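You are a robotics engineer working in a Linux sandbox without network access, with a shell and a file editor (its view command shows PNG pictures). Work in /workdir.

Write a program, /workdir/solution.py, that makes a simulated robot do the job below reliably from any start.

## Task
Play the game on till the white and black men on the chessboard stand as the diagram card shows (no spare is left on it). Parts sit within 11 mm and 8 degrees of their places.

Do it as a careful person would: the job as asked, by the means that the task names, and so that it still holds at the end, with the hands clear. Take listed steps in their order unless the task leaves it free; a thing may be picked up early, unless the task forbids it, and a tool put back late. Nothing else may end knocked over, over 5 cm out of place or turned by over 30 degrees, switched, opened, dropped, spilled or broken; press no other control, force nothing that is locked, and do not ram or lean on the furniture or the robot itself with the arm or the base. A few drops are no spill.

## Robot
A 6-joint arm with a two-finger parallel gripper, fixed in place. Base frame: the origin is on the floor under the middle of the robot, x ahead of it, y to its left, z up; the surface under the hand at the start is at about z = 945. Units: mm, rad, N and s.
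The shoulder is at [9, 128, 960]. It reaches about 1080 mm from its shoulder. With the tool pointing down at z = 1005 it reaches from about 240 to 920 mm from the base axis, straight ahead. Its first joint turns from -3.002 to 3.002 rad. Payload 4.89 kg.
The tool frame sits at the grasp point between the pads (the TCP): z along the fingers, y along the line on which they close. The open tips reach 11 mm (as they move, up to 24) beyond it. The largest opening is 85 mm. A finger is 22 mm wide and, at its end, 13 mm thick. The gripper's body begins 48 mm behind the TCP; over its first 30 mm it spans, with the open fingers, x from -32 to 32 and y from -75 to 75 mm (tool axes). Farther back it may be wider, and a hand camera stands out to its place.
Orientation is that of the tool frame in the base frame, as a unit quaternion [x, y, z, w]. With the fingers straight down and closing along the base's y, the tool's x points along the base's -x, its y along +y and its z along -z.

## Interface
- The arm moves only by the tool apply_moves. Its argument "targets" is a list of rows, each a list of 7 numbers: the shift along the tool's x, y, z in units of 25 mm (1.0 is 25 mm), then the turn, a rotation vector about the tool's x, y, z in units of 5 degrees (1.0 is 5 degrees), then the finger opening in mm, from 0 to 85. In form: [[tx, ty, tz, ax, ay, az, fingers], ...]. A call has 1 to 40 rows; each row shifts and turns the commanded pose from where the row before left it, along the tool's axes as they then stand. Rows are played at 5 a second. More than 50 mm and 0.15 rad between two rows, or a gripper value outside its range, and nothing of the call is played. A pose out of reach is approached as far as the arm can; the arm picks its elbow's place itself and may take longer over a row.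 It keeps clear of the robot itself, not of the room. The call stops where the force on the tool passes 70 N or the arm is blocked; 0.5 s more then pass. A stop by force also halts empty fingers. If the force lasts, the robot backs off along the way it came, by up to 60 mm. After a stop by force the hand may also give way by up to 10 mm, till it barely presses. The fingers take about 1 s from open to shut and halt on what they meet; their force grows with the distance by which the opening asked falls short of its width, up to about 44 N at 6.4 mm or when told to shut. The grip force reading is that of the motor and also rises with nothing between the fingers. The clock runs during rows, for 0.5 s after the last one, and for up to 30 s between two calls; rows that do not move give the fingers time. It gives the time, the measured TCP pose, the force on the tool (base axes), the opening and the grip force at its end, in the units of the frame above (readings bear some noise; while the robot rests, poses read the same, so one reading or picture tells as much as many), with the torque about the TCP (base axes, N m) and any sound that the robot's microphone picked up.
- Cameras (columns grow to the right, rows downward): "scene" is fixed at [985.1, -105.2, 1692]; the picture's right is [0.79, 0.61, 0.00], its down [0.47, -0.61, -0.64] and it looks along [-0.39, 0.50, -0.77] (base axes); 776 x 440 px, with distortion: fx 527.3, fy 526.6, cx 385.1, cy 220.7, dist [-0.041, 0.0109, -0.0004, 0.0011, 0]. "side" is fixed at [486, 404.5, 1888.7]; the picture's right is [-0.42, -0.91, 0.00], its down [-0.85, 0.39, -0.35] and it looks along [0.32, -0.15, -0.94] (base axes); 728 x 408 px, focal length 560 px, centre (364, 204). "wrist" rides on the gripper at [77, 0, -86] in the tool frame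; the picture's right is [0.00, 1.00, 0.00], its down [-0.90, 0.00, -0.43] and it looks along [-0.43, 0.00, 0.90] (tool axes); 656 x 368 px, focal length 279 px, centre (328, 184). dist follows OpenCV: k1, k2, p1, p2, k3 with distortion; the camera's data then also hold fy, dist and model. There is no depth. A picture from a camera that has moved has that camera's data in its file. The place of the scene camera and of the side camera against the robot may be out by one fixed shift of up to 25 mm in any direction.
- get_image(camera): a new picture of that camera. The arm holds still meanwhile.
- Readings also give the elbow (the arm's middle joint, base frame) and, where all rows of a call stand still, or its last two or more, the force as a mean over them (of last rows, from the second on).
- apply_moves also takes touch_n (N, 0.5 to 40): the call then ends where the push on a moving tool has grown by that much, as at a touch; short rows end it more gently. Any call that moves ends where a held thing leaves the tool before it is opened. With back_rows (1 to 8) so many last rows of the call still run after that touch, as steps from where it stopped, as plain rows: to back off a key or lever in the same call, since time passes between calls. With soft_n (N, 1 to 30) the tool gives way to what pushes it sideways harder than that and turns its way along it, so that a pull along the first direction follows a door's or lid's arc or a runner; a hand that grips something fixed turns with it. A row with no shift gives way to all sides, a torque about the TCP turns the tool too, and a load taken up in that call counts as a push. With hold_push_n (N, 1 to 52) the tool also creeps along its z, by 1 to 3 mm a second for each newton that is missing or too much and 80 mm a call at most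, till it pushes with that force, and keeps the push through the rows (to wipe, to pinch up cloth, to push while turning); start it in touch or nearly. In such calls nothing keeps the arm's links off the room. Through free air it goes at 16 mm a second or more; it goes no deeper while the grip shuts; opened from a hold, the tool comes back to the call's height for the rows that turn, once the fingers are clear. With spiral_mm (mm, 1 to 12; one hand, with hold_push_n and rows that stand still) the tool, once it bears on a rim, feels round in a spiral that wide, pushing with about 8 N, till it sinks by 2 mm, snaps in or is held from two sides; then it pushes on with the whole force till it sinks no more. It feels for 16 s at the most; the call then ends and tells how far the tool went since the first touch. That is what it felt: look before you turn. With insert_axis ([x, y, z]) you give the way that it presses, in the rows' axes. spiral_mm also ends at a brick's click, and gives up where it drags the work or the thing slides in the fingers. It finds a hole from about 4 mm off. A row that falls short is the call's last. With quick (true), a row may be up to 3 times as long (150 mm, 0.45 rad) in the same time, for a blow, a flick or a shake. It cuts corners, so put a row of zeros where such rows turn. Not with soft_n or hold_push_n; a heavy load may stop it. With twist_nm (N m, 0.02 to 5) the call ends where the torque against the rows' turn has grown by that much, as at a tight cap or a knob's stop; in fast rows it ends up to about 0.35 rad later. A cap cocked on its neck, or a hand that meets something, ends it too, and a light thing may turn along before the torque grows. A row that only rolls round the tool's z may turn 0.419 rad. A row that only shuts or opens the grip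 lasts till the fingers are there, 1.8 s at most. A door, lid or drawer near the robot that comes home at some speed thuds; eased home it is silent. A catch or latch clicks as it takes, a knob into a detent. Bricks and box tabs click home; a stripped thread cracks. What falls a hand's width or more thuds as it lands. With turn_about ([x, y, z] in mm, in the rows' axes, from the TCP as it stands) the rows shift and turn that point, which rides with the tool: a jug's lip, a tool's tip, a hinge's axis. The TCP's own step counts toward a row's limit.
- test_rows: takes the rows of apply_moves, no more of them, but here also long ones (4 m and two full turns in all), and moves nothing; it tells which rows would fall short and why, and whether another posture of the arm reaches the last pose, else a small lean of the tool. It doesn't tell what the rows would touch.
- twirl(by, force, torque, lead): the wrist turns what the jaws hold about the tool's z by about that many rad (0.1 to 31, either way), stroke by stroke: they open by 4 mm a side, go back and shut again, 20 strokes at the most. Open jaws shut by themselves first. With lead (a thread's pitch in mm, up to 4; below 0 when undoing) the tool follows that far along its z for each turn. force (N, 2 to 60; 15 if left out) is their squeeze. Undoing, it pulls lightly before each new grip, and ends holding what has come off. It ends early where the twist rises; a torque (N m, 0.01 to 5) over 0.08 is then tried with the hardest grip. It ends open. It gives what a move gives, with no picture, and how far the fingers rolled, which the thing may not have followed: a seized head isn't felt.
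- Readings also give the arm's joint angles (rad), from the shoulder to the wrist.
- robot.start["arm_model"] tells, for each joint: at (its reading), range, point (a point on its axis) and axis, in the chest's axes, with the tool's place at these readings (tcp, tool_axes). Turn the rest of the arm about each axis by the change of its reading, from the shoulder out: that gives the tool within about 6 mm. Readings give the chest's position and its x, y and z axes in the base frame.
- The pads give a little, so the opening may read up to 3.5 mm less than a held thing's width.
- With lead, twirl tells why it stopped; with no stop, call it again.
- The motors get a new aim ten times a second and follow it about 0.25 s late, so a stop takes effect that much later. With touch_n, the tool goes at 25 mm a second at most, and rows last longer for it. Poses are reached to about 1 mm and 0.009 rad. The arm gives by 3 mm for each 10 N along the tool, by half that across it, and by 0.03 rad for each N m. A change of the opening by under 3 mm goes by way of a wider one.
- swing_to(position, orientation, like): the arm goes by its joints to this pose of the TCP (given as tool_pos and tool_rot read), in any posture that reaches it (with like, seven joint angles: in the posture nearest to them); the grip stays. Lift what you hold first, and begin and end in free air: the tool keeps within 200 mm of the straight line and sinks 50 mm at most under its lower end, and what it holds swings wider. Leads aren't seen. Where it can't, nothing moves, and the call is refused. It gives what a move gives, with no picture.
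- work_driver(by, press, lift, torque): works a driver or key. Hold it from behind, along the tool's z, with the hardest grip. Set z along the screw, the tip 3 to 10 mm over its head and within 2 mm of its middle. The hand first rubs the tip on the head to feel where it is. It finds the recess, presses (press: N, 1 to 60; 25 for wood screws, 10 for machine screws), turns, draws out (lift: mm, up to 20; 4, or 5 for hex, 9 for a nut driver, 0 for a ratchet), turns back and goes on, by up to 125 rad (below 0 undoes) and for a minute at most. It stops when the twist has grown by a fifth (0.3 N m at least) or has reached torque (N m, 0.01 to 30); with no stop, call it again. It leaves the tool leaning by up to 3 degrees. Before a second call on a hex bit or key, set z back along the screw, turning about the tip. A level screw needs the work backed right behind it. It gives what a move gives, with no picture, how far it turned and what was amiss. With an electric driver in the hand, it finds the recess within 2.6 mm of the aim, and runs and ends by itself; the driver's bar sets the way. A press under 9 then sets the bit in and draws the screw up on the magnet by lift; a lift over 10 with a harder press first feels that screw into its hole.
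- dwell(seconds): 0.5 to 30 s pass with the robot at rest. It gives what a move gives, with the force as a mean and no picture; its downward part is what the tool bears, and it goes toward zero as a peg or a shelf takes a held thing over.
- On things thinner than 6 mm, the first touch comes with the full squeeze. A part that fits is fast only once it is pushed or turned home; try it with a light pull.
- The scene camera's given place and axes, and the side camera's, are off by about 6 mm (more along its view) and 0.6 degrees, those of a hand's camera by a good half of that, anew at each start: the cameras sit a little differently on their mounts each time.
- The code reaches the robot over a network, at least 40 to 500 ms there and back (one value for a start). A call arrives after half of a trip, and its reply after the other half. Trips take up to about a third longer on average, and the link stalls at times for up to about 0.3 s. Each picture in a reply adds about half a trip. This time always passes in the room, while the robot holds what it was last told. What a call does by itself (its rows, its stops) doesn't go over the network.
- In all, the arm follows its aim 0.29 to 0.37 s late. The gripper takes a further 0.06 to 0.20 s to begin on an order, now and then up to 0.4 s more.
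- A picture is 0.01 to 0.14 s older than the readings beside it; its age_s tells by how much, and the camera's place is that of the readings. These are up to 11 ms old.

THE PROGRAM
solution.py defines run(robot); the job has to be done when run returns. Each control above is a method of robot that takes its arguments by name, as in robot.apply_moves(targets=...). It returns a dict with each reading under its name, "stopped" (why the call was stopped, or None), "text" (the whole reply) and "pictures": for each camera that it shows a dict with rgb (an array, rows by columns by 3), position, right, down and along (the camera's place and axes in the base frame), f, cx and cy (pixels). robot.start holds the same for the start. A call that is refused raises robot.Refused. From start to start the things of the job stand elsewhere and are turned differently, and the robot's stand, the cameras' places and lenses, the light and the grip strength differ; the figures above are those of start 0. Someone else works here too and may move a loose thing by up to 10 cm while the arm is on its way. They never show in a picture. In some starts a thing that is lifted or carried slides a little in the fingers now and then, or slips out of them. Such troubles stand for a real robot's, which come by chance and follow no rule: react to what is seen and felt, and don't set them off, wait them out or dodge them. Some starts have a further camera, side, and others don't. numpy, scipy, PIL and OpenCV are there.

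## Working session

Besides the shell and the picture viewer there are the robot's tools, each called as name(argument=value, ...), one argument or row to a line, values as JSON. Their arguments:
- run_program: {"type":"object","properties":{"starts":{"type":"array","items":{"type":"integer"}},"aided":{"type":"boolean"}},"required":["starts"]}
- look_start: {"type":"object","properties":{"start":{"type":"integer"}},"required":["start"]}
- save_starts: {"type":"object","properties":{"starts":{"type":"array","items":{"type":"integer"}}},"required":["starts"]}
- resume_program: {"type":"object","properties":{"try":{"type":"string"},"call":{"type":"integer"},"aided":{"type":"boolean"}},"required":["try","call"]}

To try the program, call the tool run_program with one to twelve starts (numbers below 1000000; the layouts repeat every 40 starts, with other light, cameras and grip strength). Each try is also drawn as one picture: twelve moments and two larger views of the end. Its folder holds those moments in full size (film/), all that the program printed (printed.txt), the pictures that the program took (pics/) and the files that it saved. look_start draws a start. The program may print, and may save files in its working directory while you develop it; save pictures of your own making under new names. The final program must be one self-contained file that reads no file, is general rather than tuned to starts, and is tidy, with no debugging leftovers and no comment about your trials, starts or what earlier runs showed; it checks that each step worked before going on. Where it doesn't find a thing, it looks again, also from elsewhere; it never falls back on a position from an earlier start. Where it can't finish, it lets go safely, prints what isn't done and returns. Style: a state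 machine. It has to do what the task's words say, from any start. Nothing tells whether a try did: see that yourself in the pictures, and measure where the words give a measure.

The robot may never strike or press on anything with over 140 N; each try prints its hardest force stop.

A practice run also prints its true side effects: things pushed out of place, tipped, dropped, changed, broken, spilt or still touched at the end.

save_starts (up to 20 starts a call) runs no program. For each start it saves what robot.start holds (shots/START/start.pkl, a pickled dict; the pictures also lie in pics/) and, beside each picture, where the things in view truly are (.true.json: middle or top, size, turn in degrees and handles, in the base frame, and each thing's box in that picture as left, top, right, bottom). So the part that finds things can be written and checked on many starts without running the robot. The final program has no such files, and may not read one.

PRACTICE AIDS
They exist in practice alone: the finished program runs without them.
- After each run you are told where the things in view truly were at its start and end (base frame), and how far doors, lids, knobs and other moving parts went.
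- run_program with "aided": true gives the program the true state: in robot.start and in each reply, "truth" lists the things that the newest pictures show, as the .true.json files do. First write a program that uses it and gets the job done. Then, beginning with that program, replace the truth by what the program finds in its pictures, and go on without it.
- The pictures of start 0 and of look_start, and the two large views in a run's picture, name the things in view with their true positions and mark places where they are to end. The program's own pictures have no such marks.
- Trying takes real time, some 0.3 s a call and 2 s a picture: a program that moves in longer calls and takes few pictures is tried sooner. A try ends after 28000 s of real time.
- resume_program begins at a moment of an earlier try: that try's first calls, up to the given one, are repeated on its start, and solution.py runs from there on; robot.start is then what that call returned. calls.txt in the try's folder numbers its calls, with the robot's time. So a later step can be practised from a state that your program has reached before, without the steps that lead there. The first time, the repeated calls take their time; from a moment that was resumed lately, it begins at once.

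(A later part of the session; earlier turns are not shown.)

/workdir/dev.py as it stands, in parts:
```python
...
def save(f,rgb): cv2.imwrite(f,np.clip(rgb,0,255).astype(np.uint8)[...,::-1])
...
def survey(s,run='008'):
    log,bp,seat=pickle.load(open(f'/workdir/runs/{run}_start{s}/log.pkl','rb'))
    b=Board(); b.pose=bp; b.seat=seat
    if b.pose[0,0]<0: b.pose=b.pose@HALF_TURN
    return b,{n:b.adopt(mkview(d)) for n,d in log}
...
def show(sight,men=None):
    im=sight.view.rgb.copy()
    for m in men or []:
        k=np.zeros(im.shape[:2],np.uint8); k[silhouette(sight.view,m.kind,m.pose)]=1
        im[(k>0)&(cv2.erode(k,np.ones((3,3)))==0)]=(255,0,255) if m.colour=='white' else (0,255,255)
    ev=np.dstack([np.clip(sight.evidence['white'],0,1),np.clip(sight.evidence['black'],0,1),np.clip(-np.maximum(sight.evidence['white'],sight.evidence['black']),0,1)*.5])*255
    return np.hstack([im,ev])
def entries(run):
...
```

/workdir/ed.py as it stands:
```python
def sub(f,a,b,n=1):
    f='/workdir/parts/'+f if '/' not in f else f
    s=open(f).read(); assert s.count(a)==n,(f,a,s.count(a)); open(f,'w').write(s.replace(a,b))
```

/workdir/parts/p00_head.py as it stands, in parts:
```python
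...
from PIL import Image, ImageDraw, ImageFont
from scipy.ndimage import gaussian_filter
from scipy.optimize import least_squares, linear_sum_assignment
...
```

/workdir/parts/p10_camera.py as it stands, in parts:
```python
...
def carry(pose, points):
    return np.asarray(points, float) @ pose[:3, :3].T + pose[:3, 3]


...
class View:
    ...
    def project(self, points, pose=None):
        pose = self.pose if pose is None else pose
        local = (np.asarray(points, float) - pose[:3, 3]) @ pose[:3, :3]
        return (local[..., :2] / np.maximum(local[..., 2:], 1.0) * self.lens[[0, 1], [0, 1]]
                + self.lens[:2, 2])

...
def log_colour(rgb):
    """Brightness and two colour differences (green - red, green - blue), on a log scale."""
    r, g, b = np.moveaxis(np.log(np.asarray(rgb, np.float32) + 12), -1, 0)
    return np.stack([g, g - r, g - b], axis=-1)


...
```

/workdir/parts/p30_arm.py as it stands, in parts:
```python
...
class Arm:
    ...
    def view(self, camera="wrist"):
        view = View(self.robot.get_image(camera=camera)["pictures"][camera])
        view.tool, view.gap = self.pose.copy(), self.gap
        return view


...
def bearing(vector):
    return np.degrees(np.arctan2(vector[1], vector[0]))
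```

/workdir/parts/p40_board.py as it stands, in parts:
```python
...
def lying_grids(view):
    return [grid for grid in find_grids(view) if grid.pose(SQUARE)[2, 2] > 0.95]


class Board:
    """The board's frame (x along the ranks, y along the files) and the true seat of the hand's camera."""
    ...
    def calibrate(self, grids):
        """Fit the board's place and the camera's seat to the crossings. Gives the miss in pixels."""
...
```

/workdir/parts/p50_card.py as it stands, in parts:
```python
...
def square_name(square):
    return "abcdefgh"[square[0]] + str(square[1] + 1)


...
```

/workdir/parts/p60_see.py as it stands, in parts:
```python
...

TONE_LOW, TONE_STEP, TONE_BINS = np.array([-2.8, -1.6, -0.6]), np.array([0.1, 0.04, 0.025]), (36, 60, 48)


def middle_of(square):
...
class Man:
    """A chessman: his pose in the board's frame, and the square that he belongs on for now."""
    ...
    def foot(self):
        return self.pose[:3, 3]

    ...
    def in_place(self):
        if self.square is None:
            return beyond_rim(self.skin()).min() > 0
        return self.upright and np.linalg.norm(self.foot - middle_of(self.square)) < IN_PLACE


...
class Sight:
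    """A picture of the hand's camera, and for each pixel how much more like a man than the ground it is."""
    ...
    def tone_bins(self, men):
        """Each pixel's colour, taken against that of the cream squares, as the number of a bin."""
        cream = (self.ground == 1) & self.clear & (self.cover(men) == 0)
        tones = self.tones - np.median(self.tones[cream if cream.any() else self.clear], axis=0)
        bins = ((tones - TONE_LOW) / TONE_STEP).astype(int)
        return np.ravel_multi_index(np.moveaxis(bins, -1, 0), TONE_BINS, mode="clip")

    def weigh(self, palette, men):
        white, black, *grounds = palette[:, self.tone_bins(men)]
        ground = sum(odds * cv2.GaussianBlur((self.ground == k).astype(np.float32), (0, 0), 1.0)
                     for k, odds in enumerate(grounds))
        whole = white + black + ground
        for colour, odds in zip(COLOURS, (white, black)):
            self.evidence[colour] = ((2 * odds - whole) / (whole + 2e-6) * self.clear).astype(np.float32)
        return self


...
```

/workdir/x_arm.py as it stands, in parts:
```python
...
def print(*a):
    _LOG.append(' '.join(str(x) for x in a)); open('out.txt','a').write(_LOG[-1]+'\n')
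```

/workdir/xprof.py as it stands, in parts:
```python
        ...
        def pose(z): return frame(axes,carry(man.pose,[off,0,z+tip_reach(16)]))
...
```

```bash
cd /workdir && cat dev.py; echo ------; cat xlog.py; echo ------; cat xdrop.py; echo -----; cat t15.py; echo -----; cat t17.py; echo ----; cat t19.py; cat brief.sh; ls runs | tail -40; du -sh runs
```

```text
import glob,pickle,json,time
for _f in sorted(glob.glob('/workdir/parts/p*.py')): exec(compile(open(_f).read(),_f,'exec'))
np.set_printoptions(precision=2,suppress=True,linewidth=200)
def start(i): return pickle.load(open(f'/workdir/shots/{i}/start.pkl','rb'))
def truth(i): return json.load(open(f'/workdir/shots/{i}/pics/000_scene.true.json'))['things']
def loadpic(f):
    p=json.load(open(f[:-4]+'.json')); p['rgb']=cv2.imread(f)[...,::-1].copy(); return p
def save(f,rgb): cv2.imwrite(f,np.clip(rgb,0,255).astype(np.uint8)[...,::-1])
def mkview(d):
    v=View.__new__(View); v.__dict__.update(d); v.rgb=v.rgb.astype(np.float32); return v
def survey(s,run='008'):
    log,bp,seat=pickle.load(open(f'/workdir/runs/{run}_start{s}/log.pkl','rb'))
    b=Board(); b.pose=bp; b.seat=seat
    if b.pose[0,0]<0: b.pose=b.pose@HALF_TURN
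    return b,{n:b.adopt(mkview(d)) for n,d in log}
_rows=['rnbqkbnr','pp..pppp','...p....','..p.....','...PP...','.....N..','PPP..PPP','RNBQKB.R']
_K=dict(p='pawn',r='rook',n='knight',b='bishop',q='queen',k='king')
def start_men(): return [Man('white' if c.isupper() else 'black',_K[c.lower()],(i,7-j)) for j,r in enumerate(_rows) for i,c in enumerate(r) if c!='.']
def show(sight,men=None):
    im=sight.view.rgb.copy()
    for m in men or []:
        k=np.zeros(im.shape[:2],np.uint8); k[silhouette(sight.view,m.kind,m.pose)]=1
        im[(k>0)&(cv2.erode(k,np.ones((3,3)))==0)]=(255,0,255) if m.colour=='white' else (0,255,255)
    ev=np.dstack([np.clip(sight.evidence['white'],0,1),np.clip(sight.evidence['black'],0,1),np.clip(-np.maximum(sight.evidence['white'],sight.evidence['black']),0,1)*.5])*255
    return np.hstack([im,ev])
def entries(run):
    log,pal=pickle.load(open(f'/workdir/runs/{run}/log.pkl','rb')); out=[]
    for name,d,bp,seat,ms,k,held in log:
        b=Board(); b.pose=bp; b.seat=seat; men=[]
        for c,kd,sq,p in ms:
            m=Man(c,kd,sq); m.pose=p; men.append(m)
        out.append((name,mkview(d),b,men,k,held))
    return out,pal
------
import sys, pickle, time, traceback
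np.set_printoptions(precision=1,suppress=True,linewidth=200)
_print=print
def note(*a): open('out.txt','a').write(' '.join(str(x) for x in a)+'\n')
def print(*a):
    note('PRINT',*a)
    if not str(a[0]).startswith(('Moves on','The men stand')): _print(*a)
LOG=[]; JOB=[]
class Spy:
    def __init__(s,robot): s.r=robot; s.start=robot.start; s.Refused=robot.Refused; s.last={}; s.n=0; s.truth(robot.start,True)
    def truth(s,o,quiet=False):
        for x in o.get('truth',[]):
            key=(x['name'],tuple(x['centre']),x.get('tilt'))
            if key not in s.last:
                s.last[key]=1
                if not quiet and JOB and JOB[0].board: note('      TRUTH',x['name'],x['centre'],carry(np.linalg.inv(JOB[0].board.pose),x['centre']),'yaw',x['yaw'],'tilt',x['tilt'],x['foot_top_z'])
    def apply_moves(s,**k):
        o=s.r.apply_moves(**k); s.n+=1
        b=JOB[0].board
        p=carry(np.linalg.inv(b.pose),o['tool_pos']) if b else o['tool_pos']
        note(f'   [{s.n}] t={o["time"]} rows',len(k['targets']),'at',p,'gap',o['finger_gap'],o['finger_force'],'F',o['force'],(o['stopped'] or '')[:40],o.get('sound') or o.get('sounds') or '')
        if any(w in o['text'] for w in ('thud','click','heard','sound')): note('   TEXT',o['text'][:600])
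        s.truth(o); return o
    def get_image(s,**k):
        o=s.r.get_image(**k); s.n+=1; note(f'   [{s.n}] picture',k['camera']); s.truth(o); return o
def _wrap(name):
    f=getattr(Job,name)
    def g(self,*a):
        t=time.process_time(); note(name,f'{self.transfer.man} from {self.transfer.man.foot} up {self.transfer.man.pose[2,2]:.1f} to {self.transfer.goal[:3,3]} up {self.transfer.goal[2,2]:.1f}' if self.transfer and name=='approach' else '')
        if name=='set_down' and globals().get('HELD_PIC',False):
            v=self.arm.view(); LOG.append(('held',dict(v.__dict__,rgb=v.rgb.astype(np.uint8)),self.board.pose,self.board.seat,[(m.colour,m.kind,m.square,m.pose) for m in self.men],self.men.index(self.transfer.man),self.transfer.grasp.held))
        try: return f(self,*a)
        except Exception:
            isinstance(sys.exc_info()[1],Setback) or note(traceback.format_exc()[-900:]); raise
        finally:
            if name=='check_move': m=self.transfer.man; note('  placed',m,m.foot-(middle_of(m.square) if m.square else 0))
            if name=='survey': note('  off',[f'{m} {m.foot}'+('' if m.upright else f' lying {bearing(m.pose[:3,2]):.0f}') for m in self.men if not m.square or not m.upright or np.linalg.norm(m.foot-middle_of(m.square))>3.5],'lost',[str(m) for m in self.lost])
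            if time.process_time()-t>4: note('  cpu',round(time.process_time()-t,1))
    setattr(Job,name,g)
for _n in 'find_board measure_board read_card tell_sides survey choose approach grip carry_over set_down check_move recover look_again finish'.split(): _wrap(_n)
_init=Job.__init__
def _i(self,robot): JOB.append(self); _init(self,robot)
Job.__init__=_i
_view=Arm.view
def _v(self,camera='wrist'):
    v=_view(self,camera); j=JOB[0]
    if j.palette is not None and camera=='wrist': LOG.append((f'p{self.robot.n}',dict(v.__dict__,rgb=v.rgb.astype(np.uint8)),j.board.pose,j.board.seat,[(m.colour,m.kind,m.square,m.pose) for m in j.men],None,None))
    return v
Arm.view=_v
_run=run
def run(robot):
    JOB.clear(); LOG.clear()
    try: _run(Spy(robot))
    finally: pickle.dump((LOG,JOB[0].palette),open('log.pkl','wb'))
------
import zlib
DROP={}
_co=Job.carry_over
def _drop(self):
    if not DROP:
        rng=np.random.default_rng(zlib.crc32(self.arm.robot.start['pictures']['scene']['rgb'].tobytes())+SALT)
        DROP.update(k=int(rng.choice(WHICH)),f=rng.uniform(0.3,0.7),n=0)
    DROP['n']+=1
    if DROP['n']-1!=DROP['k']: return _co(self)
    way=self.transfer.way_across; j=max(1,int(DROP['f']*len(way)))
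    self.moves.clear()
    note('DELIBERATE DROP of',self.transfer.man,'at',way[j][:3,3])
    self.follow(way[1:j+1],15); self.arm.opening=self.arm.gap+5; self.follow([way[j]]+way[j+1:j+3],15); self.arm.set_fingers(0)
    self.check_hold()
    return self.set_down
Job.carry_over=_drop
_run2=run
def run(robot):
    DROP.clear(); _run2(robot)
SALT=0
WHICH=[0,1]
MOST_SETBACKS=10
-----
from dev import *
import sys
def state(run,i=-1):
    es,pal=entries(run); s=int(run.split('start')[1])%40
    grp=es[i-7:len(es)+i+1]; b=es[i][2]; men=es[i][3]
    sights=[Sight(e[1],b).weigh(pal,men) for e in grp]
    return Kinematics(start(s)),b,men,sights,pal
def top(men,path,extra=[]):
    im=np.zeros((900,900,3),np.uint8)+60
    P=lambda p:(int(450+1.6*p[0]),int(450-1.6*p[1]))
    for p in BOARD_EDGE: cv2.circle(im,P(p),1,(255,0,0),-1)
    for m in men:
        for p in m.skin(): cv2.circle(im,P(p),1,(255,255,255) if m.colour=='white' else (0,200,255),-1)
    for pts in extra:
        for p in pts: cv2.circle(im,P(p),1,(0,255,0),-1)
    save(path,im)
if __name__=='__main__':
    chain,b,men,sights,pal=state(sys.argv[1]); clutter=find_clutter(sights,men)
    top(men,'v/top.png',[clutter])
    for m in men:
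        if m.in_place(): continue
        P=Planner(chain,b,m,men,clutter,[]); t=time.time()
        print(m,m.foot,m.upright,'blockers',[str(x) for x in P.in_the_way()])
        if not m.upright:
            P.plan([],[])
            for g in P.lying_grasps_from_above():
                print('   room',round(P.hand_room(g.pose,g.width,g.taking),1),'reach',P.reachable(g.pose,g.along,0) is not None, round(P.way_down(g.pose,g.width,g.taking)[1],1),'man room',round(P.man_room(m.pose),1))
            print('   ',P.stand_up() is not None,P.lay_aside() is not None,time.time()-t)
        else: print('   ',P.to_square() is not None,P.set_aside() is not None,time.time()-t)
-----
from dev import *
import sys
def broaden(pal,W):
    p=pal.reshape(6,*TONE_BINS).copy(); b=gaussian_filter(p,(0,2,8,10)); p[:2]=(p[:2]+W*b[:2])/(1+W); return p.reshape(6,-1)
for run in sys.argv[1:]:
    run=run.split('/')[-1]; es,pal0=entries(run); out=[]
    for W in (0,0.3):
        pal=broaden(pal0,W); blob=[]; sup=[]
        for n,v,b,men,_,_ in es:
            s=Sight(v,b).weigh(pal,men); S=Survey([s],men)
            blob.append(max(cv2.erode(((S.unexplained(c)[0]>0.5)&(s.ground<2)).astype(np.uint8),np.ones((9,9))).sum() for c in COLOURS))
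            blob[-1]=(blob[-1],max(cv2.erode(((S.unexplained(c)[0]>0.5)&(s.ground<2)).astype(np.uint8),np.ones((7,7))).sum() for c in COLOURS))
            sup.append(min([a for a,sh in map(S.support,men) if sh>450],default=1))
        out.append(f'W{W} blob {np.max(blob,axis=0)} sup {min(sup):.2f}')
    print(run,*out,flush=True)
----
from ov import *
def survey_at(run,k):
    es,pal,groups=surveys(run); 
    # split runs of survey pictures into single surveys by the men list
    g=groups[k]; return es,pal,g
ims=[]
for run,k,j in (('019_start1',1,0),('019_start6',2,0),('019_start2',0,1),('019_start4',0,3),('019_start5',0,2)):
    es,pal,g=survey_at(run,k); e=es[g[j]]; men=es[min(g[-1]+1,len(es)-1)][3]
    ims.append(show(Sight(e[1],e[2]).weigh(pal,men),[m for m in men if not m.in_place()]))
save('v/ov.png',cv2.resize(np.vstack(ims),None,fx=.85,fy=.85,interpolation=cv2.INTER_AREA))
#!/bin/bash
# brief.sh run [lines] [width] [truth-kind]
sed -n '/DELIBERATE/,$p' runs/$1/out.txt | grep -E "^(DELIB|approach|PRINT|  off|Traceback|look_again)|TRUTH chess ${4:-NONE}|TEXT|Error" | sed 's/the white/w/g; s/the black/b/g; s/ for / /g; s/  */ /g' | uniq | cut -c1-${3:-220} | head -${2:-30}
013_start18
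013_start2
013_start20
013_start21
013_start6
014_start0
014_start1
014_start2
014_start3
014_start4
014_start5
015_start1003
015_start1005
015_start1007
015_start1008
015_start1009
015_start1015
015_start1017
015_start1019
015_start1022
015_start1023
015_start1024
015_start1025
016_start0
016_start10
016_start19
016_start2
017_start19
018_start10
018_start19
018_start2
019_start1
019_start2
019_start4
019_start5
019_start6
019_start7
020_start10
020_start19
020_start2
2.4G	runs
```

```bash
cd /workdir && cat ov.py && python t19.py && for s in 1 2 4 5 6 7; do echo == $s; ./brief.sh 019_start$s 8 200 knight; done
```

```text
from dev import *
import sys
def surveys(run):
    es,pal=entries(run); groups=[];cur=[]
    for i,e in enumerate(es):
        if e[1].gap>80: cur.append(i)
        elif cur: groups.append(cur); cur=[]
    if cur: groups.append(cur)
    return es,pal,groups
def overlay(v,b,men,pal):
    s=Sight(v,b).weigh(pal,men); return show(s,men)[:,:656]
if __name__=='__main__':
    ims=[]
    for a in sys.argv[1:]:
        run,i=a.split(':'); es,pal=entries(run); i=int(i)
        n,v,b,men,_,_=es[i]; j=min(i%len(es)+1,len(es)-1); ims.append(overlay(v,b,[m for m in es[j][3] if not m.in_place()],pal))
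    if len(ims)%2: ims.append(ims[0]*0)
    save('v/ov.png',np.vstack([np.hstack(ims[k:k+2]) for k in range(0,len(ims),2)]))
== 1
DELIBERATE DROP of w knight c3 at [-68.6 -78.2 150.4]
 TRUTH chess knight [571.0, 109.0, 1089.0] [-70.4 -77.8 125.4] yaw 105.0 tilt 0 [1050.0, 1127.0]
 TRUTH chess knight [617.0, 194.0, 974.0] [-96.4 15.3 10.4] yaw 153.0 tilt 98 [949.0, 999.0]
PRINT Setback: w knight c3 is not in the fingers as he should be.
 off ['w knight c3 [-81. -19.9 15.5] lying 110'] lost []
approach b pawn c5 from [-58. 20.7 0. ] up 1.0 to [132. 0. 0.] up 1.0
approach w knight c3 from [-81. -19.9 15.5] up -0.1 to [-228. 0. -2.5] up -0.1
 TRUTH chess knight [482.0, 299.0, 976.0] [-266.5 -2.8 12.3] yaw -137.0 tilt 98 [951.0, 1001.0]
== 2
DELIBERATE DROP of w knight c3 at [ -83.7 -107.8 150.4]
 TRUTH chess knight [505.0, 204.0, 1088.0] [ -84. -106.9 123.8] yaw 105.0 tilt 0 [1049.0, 1126.0]
 TRUTH chess knight [514.0, 170.0, 974.0] [ -53.9 -125.2 9.8] yaw 172.0 tilt 98 [949.0, 999.0]
PRINT Setback: w knight c3 is not in the fingers as he should be.
 off ['w bishop c1 [ -67.4 -136.8 0. ]', 'w pawn c2 [ -61.5 -101.7 0. ]', 'w queen d1 [ -11.5 -138.1 0. ]', 'w knight c3 [ -41.4 -152.9 15.5] lying 95'] lost []
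approach w bishop c1 from [ -67.4 -136.8 0. ] up 1.0 to [132. 0. 0.] up 1.0
PRINT Setback: something stands on the board where nothing was.
 off ['w bishop c1 [ -70. -140.3 0. ]', 'w pawn c2 [ -66.2 -103.5 0. ]', 'w queen d1 [ -11.5 -138.1 0. ]', 'w knight c3 [ -42.6 -152.9 15.5] lying 95'] lost []
== 4
DELIBERATE DROP of b knight f6 at [ 84.7 119.8 150.4]
PRINT Setback: b knight f6 is not in the fingers as he should be.
 off ['b knight f6 [ 95.5 127.5 15.5] lying -5'] lost []
approach b pawn h7 from [136.1 97.6 0. ] up 1.0 to [132. 12. 0.] up 1.0
approach b rook h8 from [136.7 139. 0. ] up 1.0 to [-132. -12. 0.] up 1.0
approach b knight f6 from [ 95.5 127.5 15.5] up -0.1 to [-228. -48. -2.5] up -0.1
PRINT Setback: something stands on the board where nothing was.
 off ['b pawn h7 [130.8 11.4 0. ]', 'b rook h8 [-132.4 -12.9 0. ]', 'b knight f6 [102.2 145.5 15.5] lying -25'] lost []
== 5
DELIBERATE DROP of w knight c3 at [ -98.8 -137.8 150.4]
 TRUTH chess knight [543.0, 265.0, 1088.0] [-100.8 -136.4 124.1] yaw 105.0 tilt 0 [1049.0, 1127.0]
 TRUTH chess knight [569.0, 312.0, 978.0] [-114.8 -84.5 14.1] yaw 73.0 tilt 86 [955.0, 1001.0]
PRINT Setback: w knight c3 is not in the fingers as he should be.
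 off ['w pawn a2 [-127.3 -89.6 0. ]', 'w knight c3 [-135.1 -134.1 15.5] lying 95'] lost []
approach w pawn a2 from [-127.3 -89.6 0. ] up 1.0 to [132. 0. 0.] up 1.0
PRINT Setback: something stands on the board where nothing was.
 off ['w pawn a2 [-115.2 -87. 0. ]', 'w knight c3 [-135.1 -134.1 15.5] lying 95'] lost []
== 6
DELIBERATE DROP of w knight c3 at [-73.7 -88.3 150.4]
 TRUTH chess knight [596.0, 285.0, 1088.0] [-76.2 -86.3 123.8] yaw 105.0 tilt 0 [1050.0, 1127.0]
 TRUTH chess knight [625.0, 386.0, 973.0] [-125.5 6.5 8.8] yaw 155.0 tilt 98 [953.0, 993.0]
PRINT Setback: w knight c3 is not in the fingers as he should be.
 off ['w pawn c2 [ -55.1 -100. 0. ]', 'w knight c3 [-110.4 -28. 15.5] lying 110'] lost []
approach w knight c3 from [-110.4 -28. 15.5] up -0.1 to [-228. -12. -2.5] up -0.1
 TRUTH chess knight [505.0, 469.0, 977.0] [-269.5 -17.6 13.6] yaw -132.0 tilt 98 [957.0, 997.0]
 TRUTH chess knight [506.0, 468.0, 955.0] [-268. -17.7 -8.4] yaw -132.0 tilt 98 [935.0, 975.0]
== 7
DELIBERATE DROP of w knight c3 at [ -98.8 -137.3 150.4]
 TRUTH chess knight [543.0, 195.0, 1087.0] [-100.9 -136.6 123.9] yaw 105.0 tilt 0 [1048.0, 1125.0]
 TRUTH chess knight [519.0, 264.0, 974.0] [-166.1 -103.7 10.9] yaw -154.0 tilt 97 [951.0, 997.0]
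PRINT Setback: w knight c3 is not in the fingers as he should be.
 off ['w rook a1 [-141.3 -137.8 0. ]', 'w pawn a2 [-137.8 -92.4 0. ]', 'w knight c3 [-130.9 -114.3 15.5] lying 160'] lost []
approach w pawn a2 from [-137.8 -92.4 0. ] up 1.0 to [132. 0. 0.] up 1.0
 TRUTH chess knight [519.0, 264.0, 974.0] [-166. -104.1 10.6] yaw -154.0 tilt 96 [951.0, 997.0]
 TRUTH chess knight [522.0, 264.0, 974.0] [-163.9 -102. 10.6] yaw -151.0 tilt 96 [955.0, 993.0]
```

View /workdir/v/ov.png

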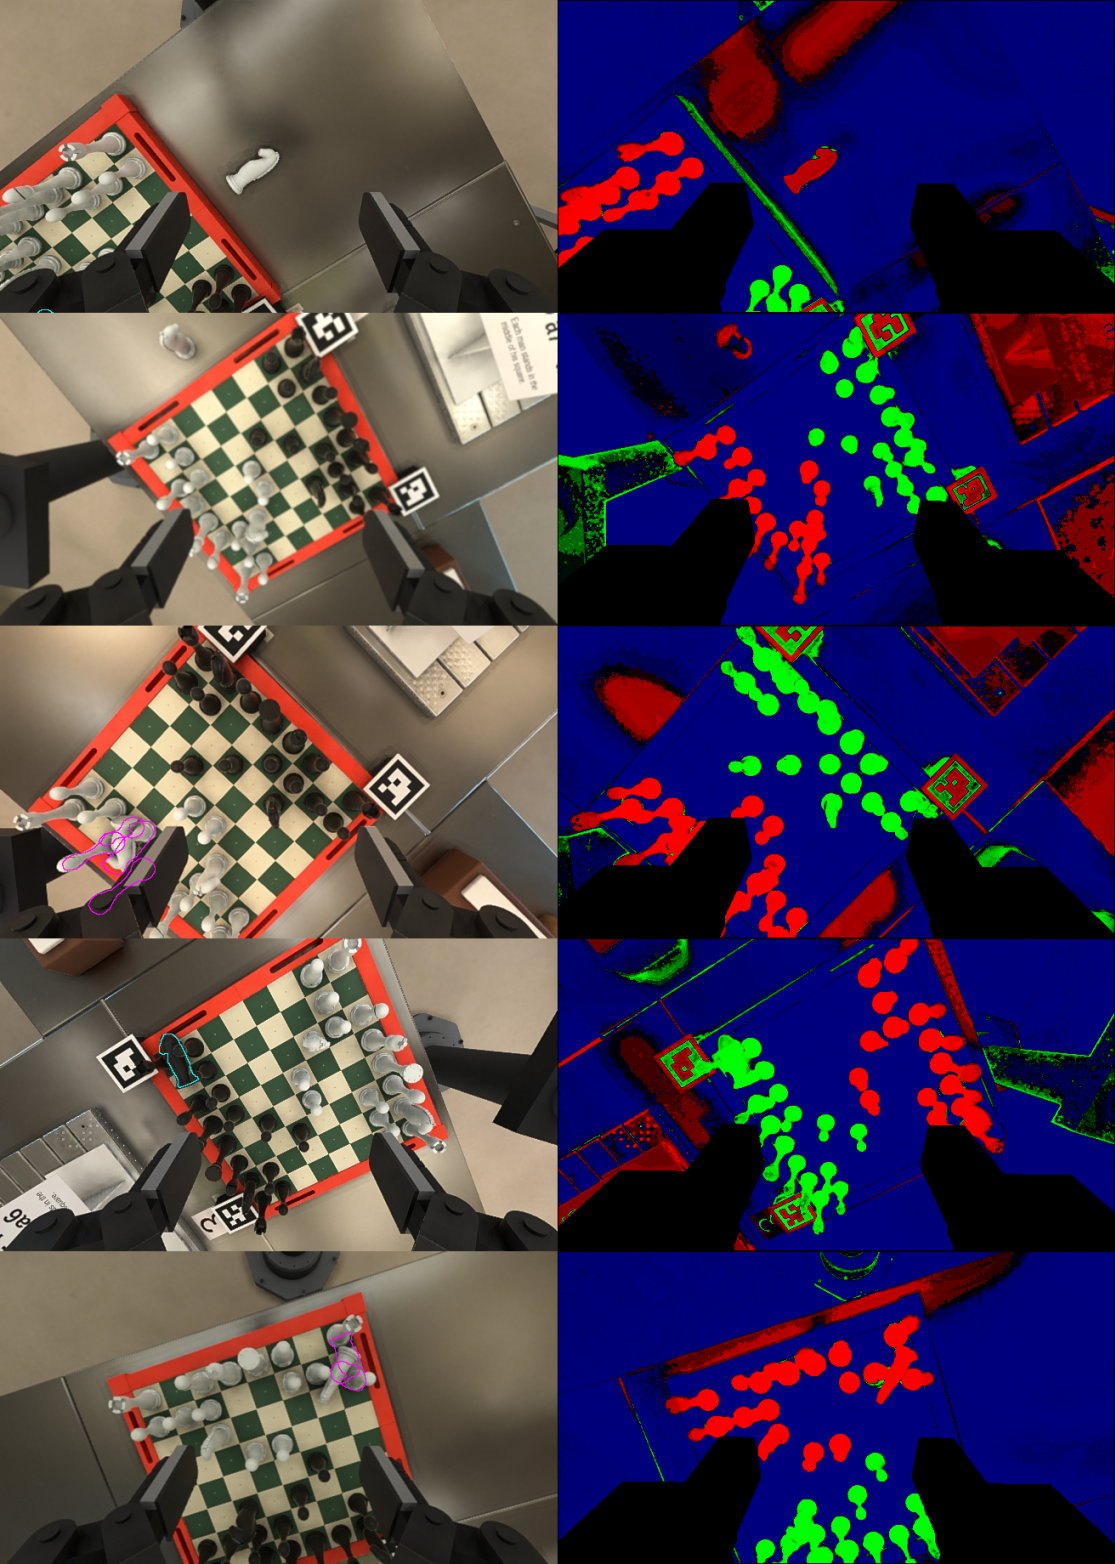

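```bash
cd /workdir && cp -r parts parts_020 && python - <<'E'
from ed import sub
sub('p60_see.py','''    def weigh(self, palette, men):
        white, black, *grounds = palette[:, self.tone_bins(men)]
''','''    def table_odds(self):
        """How likely each pixel's colour is for bare table, going by the table round it."""
        table = (self.ground == 3) & self.clear
        nearest = distance_transform_edt(~table, return_distances=False, return_indices=True)
        usual = log_colour(cv2.medianBlur(self.view.rgb[tuple(nearest)].astype(np.uint8), 61))
        misses = (self.tones - usual) / TABLE_SPREAD
        return np.prod(TONE_STEP / TABLE_SPREAD / np.sqrt(2 * np.pi)) * np.exp(-0.5 * (misses ** 2).sum(axis=-1))

    def weigh(self, palette, men):
        white, black, *grounds = palette[:, self.tone_bins(men)]
        grounds[3] = 0.1 * grounds[3] + 0.9 * self.table_odds()
''')
sub('p60_see.py','''(36, 60, 48)
''','''(36, 60, 48)
TABLE_SPREAD = np.array([0.08, 0.02, 0.025])
''')
sub('p00_head.py','import gaussian_filter','import distance_transform_edt, gaussian_filter')
E
time python t19.py
```

```text
real	0m3.059s
user	0m2.466s
sys	0m0.774s
```

View /workdir/v/ov.png

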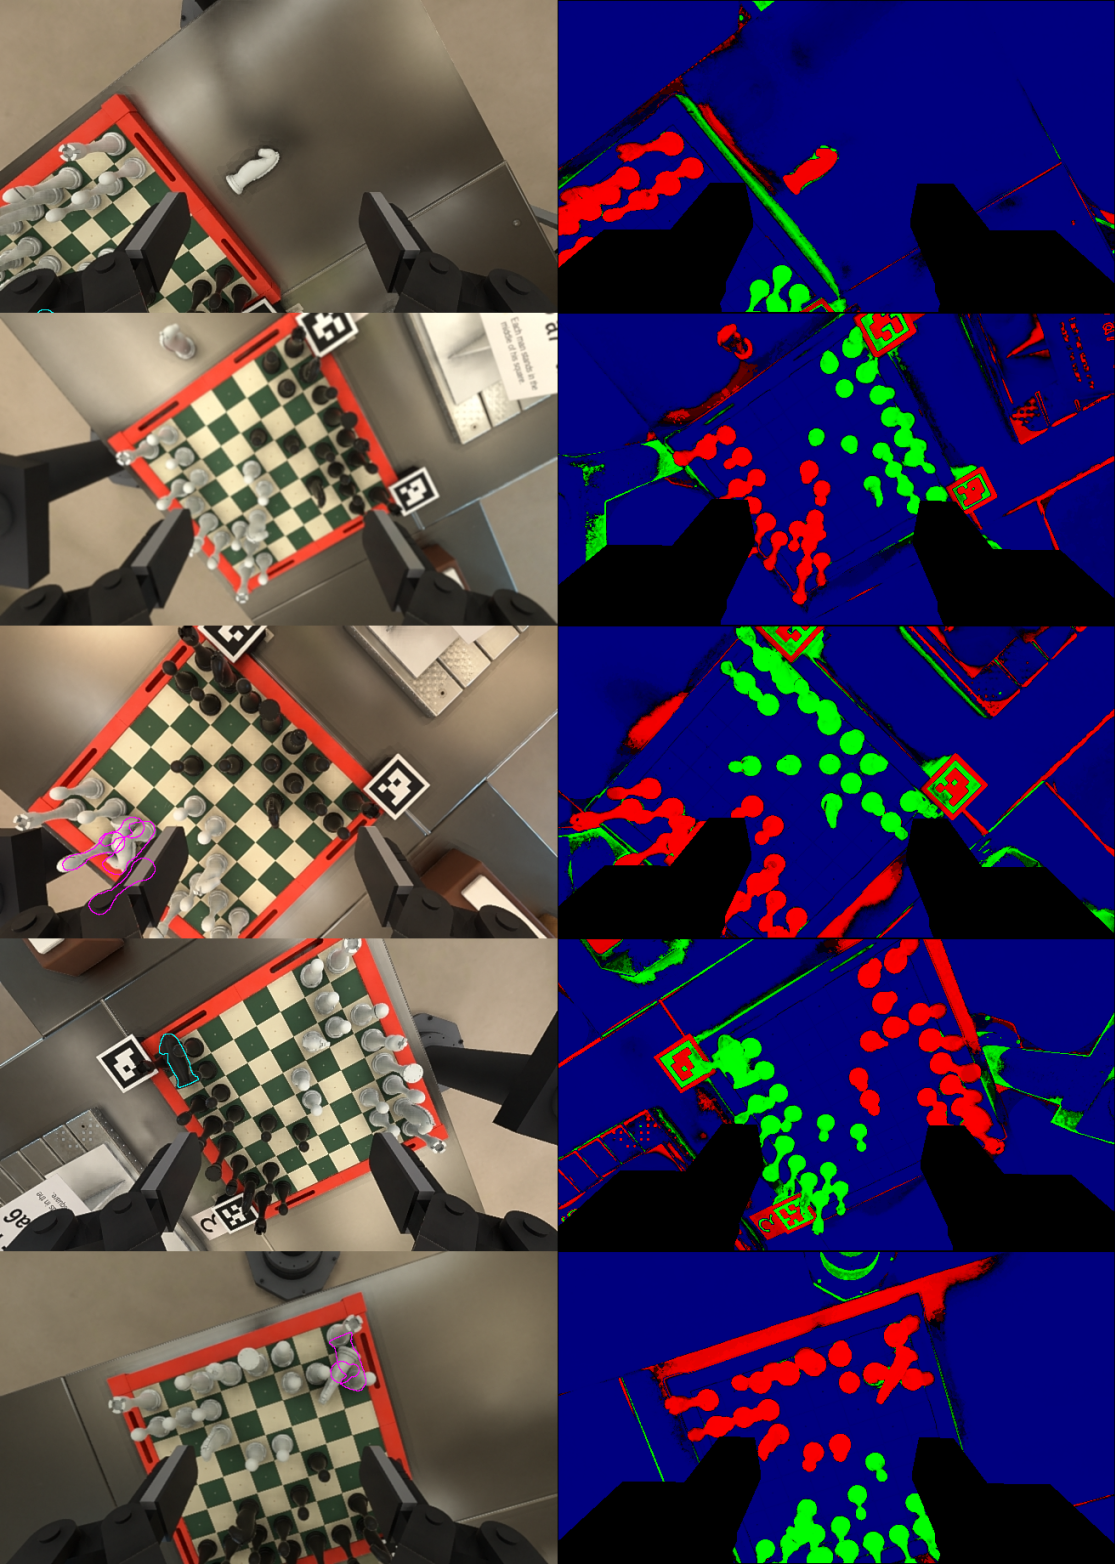

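```bash
cd /workdir && python - <<'E'
from ed import sub
sub('p60_see.py','''        table = (self.ground == 3) & self.clear
        nearest = distance_transform_edt(~table, return_distances=False, return_indices=True)
''','''        other = cv2.dilate(((self.ground < 3) | ~self.clear).astype(np.uint8), np.ones((21, 21)))
        nearest = distance_transform_edt(other, return_distances=False, return_indices=True)
''')
E
cat > t21.py <<'E'
# replay the surveys of a logged run with the present code
from dev import *
import sys,re
def groups_of(run):
    es,pal=entries(run); txt=open(f'runs/{run}/out.txt').read().split('\n')
    out=[];cur=[];tr=None;on=False
    names={e[0]:i for i,e in enumerate(es)}
    for l in txt:
        if l.startswith('measure_board'): cur=[]
        m=re.match(r'\s+\[(\d+)\] picture wrist',l)
        if m and 'p'+m[1] in names: cur.append(names['p'+m[1]])
        if 'TRUTH chess knight' in l: tr=re.sub(r'\s+',' ',l.split(']',1)[1])
        if l.startswith('survey') and cur: out.append((list(cur),tr))
    return es,pal,out
class Fake(Job):
    def __init__(s,es,pal,g,men=None,lost=None):
        s.views=[es[i][1] for i in g]; s.palette=pal; s.board=Board()
        nx=es[min(g[-1]+1,len(es)-1)][2]; s.board.pose=es[g[-1]][2].pose; s.board.seat=es[g[-1]][2].seat
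        grids=[gr for v in s.views for gr in lying_grids(v)[:1]]; s.board.calibrate(grids)
        s.men=es[g[0]][3]; s.lost=[]; s.looks_again=0
        have={(m.colour,m.kind) for m in s.men}
        if len(s.men)<32: s.lost=[Man('white' if sum(m.colour=='white' for m in s.men)<16 else 'black','knight',(2,2))]
def desc(m):
    return f"{m.colour[0]} {m.kind} {square_name(m.square) if m.square else '-'} "+(f"{m.foot[:2].round(0)}" if m.upright else f"LYING mid {carry(m.pose,[0,0,38])[:2].round(0)} hd {bearing(m.pose[:3,2]):.0f} roll {np.sign(m.pose[2,1]):.0f}")
if __name__=='__main__':
  for a in sys.argv[1:]:
    run,ks=a.split(':'); es,pal,gs=groups_of(run)
    for k in (range(len(gs)) if ks=='' else map(int,ks.split(','))):
        if k>=len(gs): continue
        g,tr=gs[k]; j=Fake(es,pal,g); t=time.process_time()
        try: j.survey(); msg=''
        except Setback as e: msg=str(e)
        print(run,k,len(g),f'{time.process_time()-t:.0f}s',[desc(m) for m in j.men if not m.in_place() or not m.square],'lost',[str(m) for m in j.lost],msg,'| TRUE',tr,flush=True)
E
python t21.py 019_start1:0,1,2 019_start6:0,1,2,3 019_start7:0,1,2,3 2>&1 | cut -c1-330
```

```text
019_start1 0 6 7s ['w knight c3 LYING mid [-94.  15.] hd 110 roll 1'] lost []  | TRUE  [-96.4 15.3 10.4] yaw 153.0 tilt 98 [949.0, 999.0]
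019_start1 1 8 4s ['b pawn c5 [132.   1.]', 'w knight c3 LYING mid [-266.   -2.] hd -180 roll 1'] lost []  | TRUE  [-266.5 -2.8 -7.7] yaw -137.0 tilt 98 [931.0, 981.0]
019_start1 2 6 8s ['b pawn c5 [132.   1.]', 'w knight c3 LYING mid [-266.   -1.] hd 180 roll 1'] lost []  | TRUE  [-266.5 -2.8 -7.7] yaw -137.0 tilt 98 [931.0, 981.0]
019_start6 0 6 6s ['w knight c3 LYING mid [-123.    7.] hd 110 roll 1'] lost []  | TRUE  [-125.5 6.5 8.8] yaw 155.0 tilt 98 [953.0, 993.0]
019_start6 1 8 4s ['w knight c3 LYING mid [-268.  -15.] hd -177 roll 1'] lost []  | TRUE  [-267.3 -17. -8.4] yaw -132.0 tilt 98 [935.0, 975.0]
019_start6 2 6 4s ['w knight c3 [-229.    1.]'] lost []  | TRUE  [-229.5 1.9 20.3] yaw 61.0 tilt 0 [945.0, 1022.0]
019_start6 3 6 8s [] lost ['the white knight for c3']  | TRUE  [-229.5 1.9 20.3] yaw 61.0 tilt 0 [945.0, 1022.0]
019_start7 0 6 5s ['w pawn a2 [-138.  -92.]', 'w knight c3 LYING mid [-166. -101.] hd 160 roll 1'] lost []  | TRUE  [-166.1 -103.7 10.9] yaw -154.0 tilt 97 [951.0, 997.0]
019_start7 1 8 3s ['w rook a1 [-141. -141.]', 'w pawn a2 [132.   0.]', 'w knight c3 LYING mid [-250.   28.] hd 179 roll 1'] lost []  | TRUE  [-248.8 26. -8.4] yaw -135.0 tilt 98 [935.0, 975.0]
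019_start7 2 6 5s ['w rook a1 [-141. -141.]', 'w pawn a2 [131.  -0.]', 'w knight c3 LYING mid [-251.   29.] hd 180 roll 1'] lost []  | TRUE  [-248.8 26. -8.4] yaw -135.0 tilt 98 [935.0, 975.0]
019_start7 3 6 5s ['w rook a1 [-141. -141.]', 'w pawn a2 [131.  -0.]', 'w knight c3 LYING mid [-250.   28.] hd 180 roll 1'] lost []  | TRUE  [-248.8 26. -8.4] yaw -135.0 tilt 98 [935.0, 975.0]
```

```bash
cd /workdir && python t21.py 019_start2:0,1,2 019_start4:0,1,2,3 019_start5:0,1,2 2>&1 | cut -c1-330; cat > t22.py <<'E'
from t21 import *
run,k=sys.argv[1],int(sys.argv[2]); es,pal,gs=groups_of(run); g,tr=gs[k]; j=Fake(es,pal,g)
try: j.survey()
except Setback: pass
c=np.array(eval(sys.argv[3]),float); ims=[]
for v in j.views:
    s=Sight(v,j.board).weigh(pal,j.men); p=v.project(c); 
    near=[m for m in j.men if np.linalg.norm(m.foot-c)<75]
    im=show(s,near); raw=v.rgb
    ims.append(np.vstack([cv2.resize(cv2.getRectSubPix(x.astype(np.float32),(110,110),tuple(map(float,p))),None,fx=2,fy=2,interpolation=cv2.INTER_CUBIC) for x in (raw,im[:,:656],im[:,656:])]))
save('v/ov.png',np.hstack(ims))
E
python t22.py 019_start6 3 "[-229,2,10]"
```

```text
019_start2 0 6 6s ['w bishop c1 [ -67. -136.]', 'w pawn c2 [ -61. -102.]', 'w queen d1 [ -11. -138.]', 'w knight c3 LYING mid [ -45. -115.] hd 95 roll 1'] lost []  | TRUE  [ -53.9 -125.2 9.8] yaw 172.0 tilt 98 [949.0, 999.0]
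019_start2 1 8 4s ['w bishop c1 [ -70. -140.]', 'w pawn c2 [ -66. -103.]', 'w queen d1 [ -12. -138.]', 'w knight c3 LYING mid [ -46. -115.] hd 95 roll 1'] lost []  | TRUE  [ -53.9 -125.2 9.8] yaw 172.0 tilt 98 [949.0, 999.0]
019_start2 2 8 4s ['w bishop c1 [ -70. -140.]', 'w pawn c2 [ -66. -103.]', 'w queen d1 [ -12. -138.]', 'w knight c3 LYING mid [ -46. -115.] hd 95 roll 1'] lost []  | TRUE  [ -53.9 -125.2 9.8] yaw 172.0 tilt 98 [949.0, 999.0]
019_start4 0 6 9s ['b knight f6 LYING mid [133. 124.] hd -8 roll 1'] lost []  | TRUE None
019_start4 1 8 5s ['b pawn h7 [131.  11.]', 'b rook h8 [-133.  -13.]', 'b knight f6 LYING mid [136. 130.] hd -25 roll 1'] lost []  | TRUE None
019_start4 2 8 4s ['b pawn h7 [131.  11.]', 'b rook h8 [-132.  -13.]', 'b knight f6 LYING mid [136. 130.] hd -25 roll 1'] lost []  | TRUE None
019_start4 3 8 3s ['b pawn h7 [132.  12.]', 'b rook h8 [-132.  -13.]', 'b knight f6 LYING mid [136. 130.] hd -25 roll 1'] lost []  | TRUE None
019_start5 0 6 8s ['w pawn a2 [-127.  -90.]', 'w knight c3 LYING mid [-138.  -97.] hd 95 roll -1'] lost []  | TRUE  [-114.8 -84.5 14.1] yaw 73.0 tilt 86 [955.0, 1001.0]
019_start5 1 8 5s ['w pawn a2 [-115.  -87.]', 'w knight c3 LYING mid [-138.  -97.] hd 95 roll -1'] lost []  | TRUE  [-114.8 -84.5 14.1] yaw 73.0 tilt 86 [955.0, 1001.0]
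019_start5 2 8 5s ['w pawn a2 [-113.  -87.]', 'w knight c3 LYING mid [-138.  -97.] hd 95 roll -1'] lost []  | TRUE  [-114.8 -84.5 14.1] yaw 73.0 tilt 86 [955.0, 1001.0]
```

View /workdir/v/ov.png

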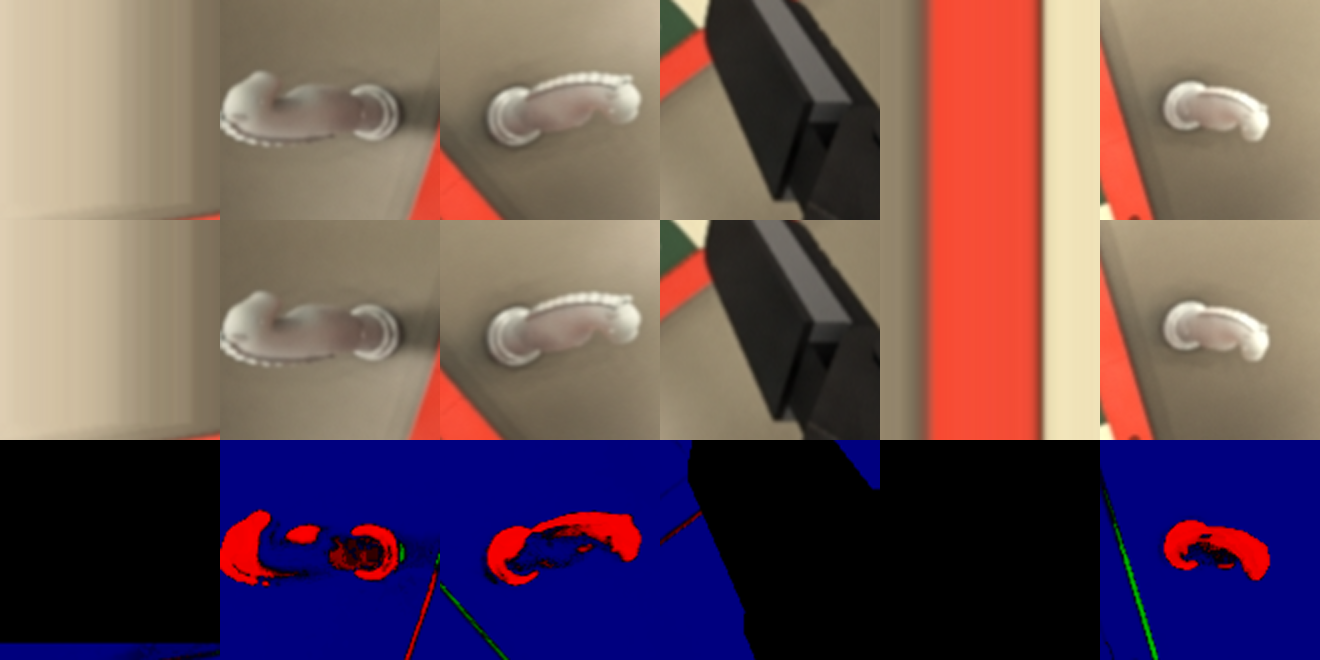

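```bash
cd /workdir && python t22.py 019_start5 0 "[-125,-95,20]" && cp v/ov.png v/a.png && python t22.py 019_start2 0 "[-50,-120,20]" && python -c "
import cv2,numpy as np
a,b=cv2.imread('v/a.png'),cv2.imread('v/ov.png'); cv2.imwrite('v/ov.png',np.vstack([a[:440],b[:440]]))"
```

```text
(no output)
```

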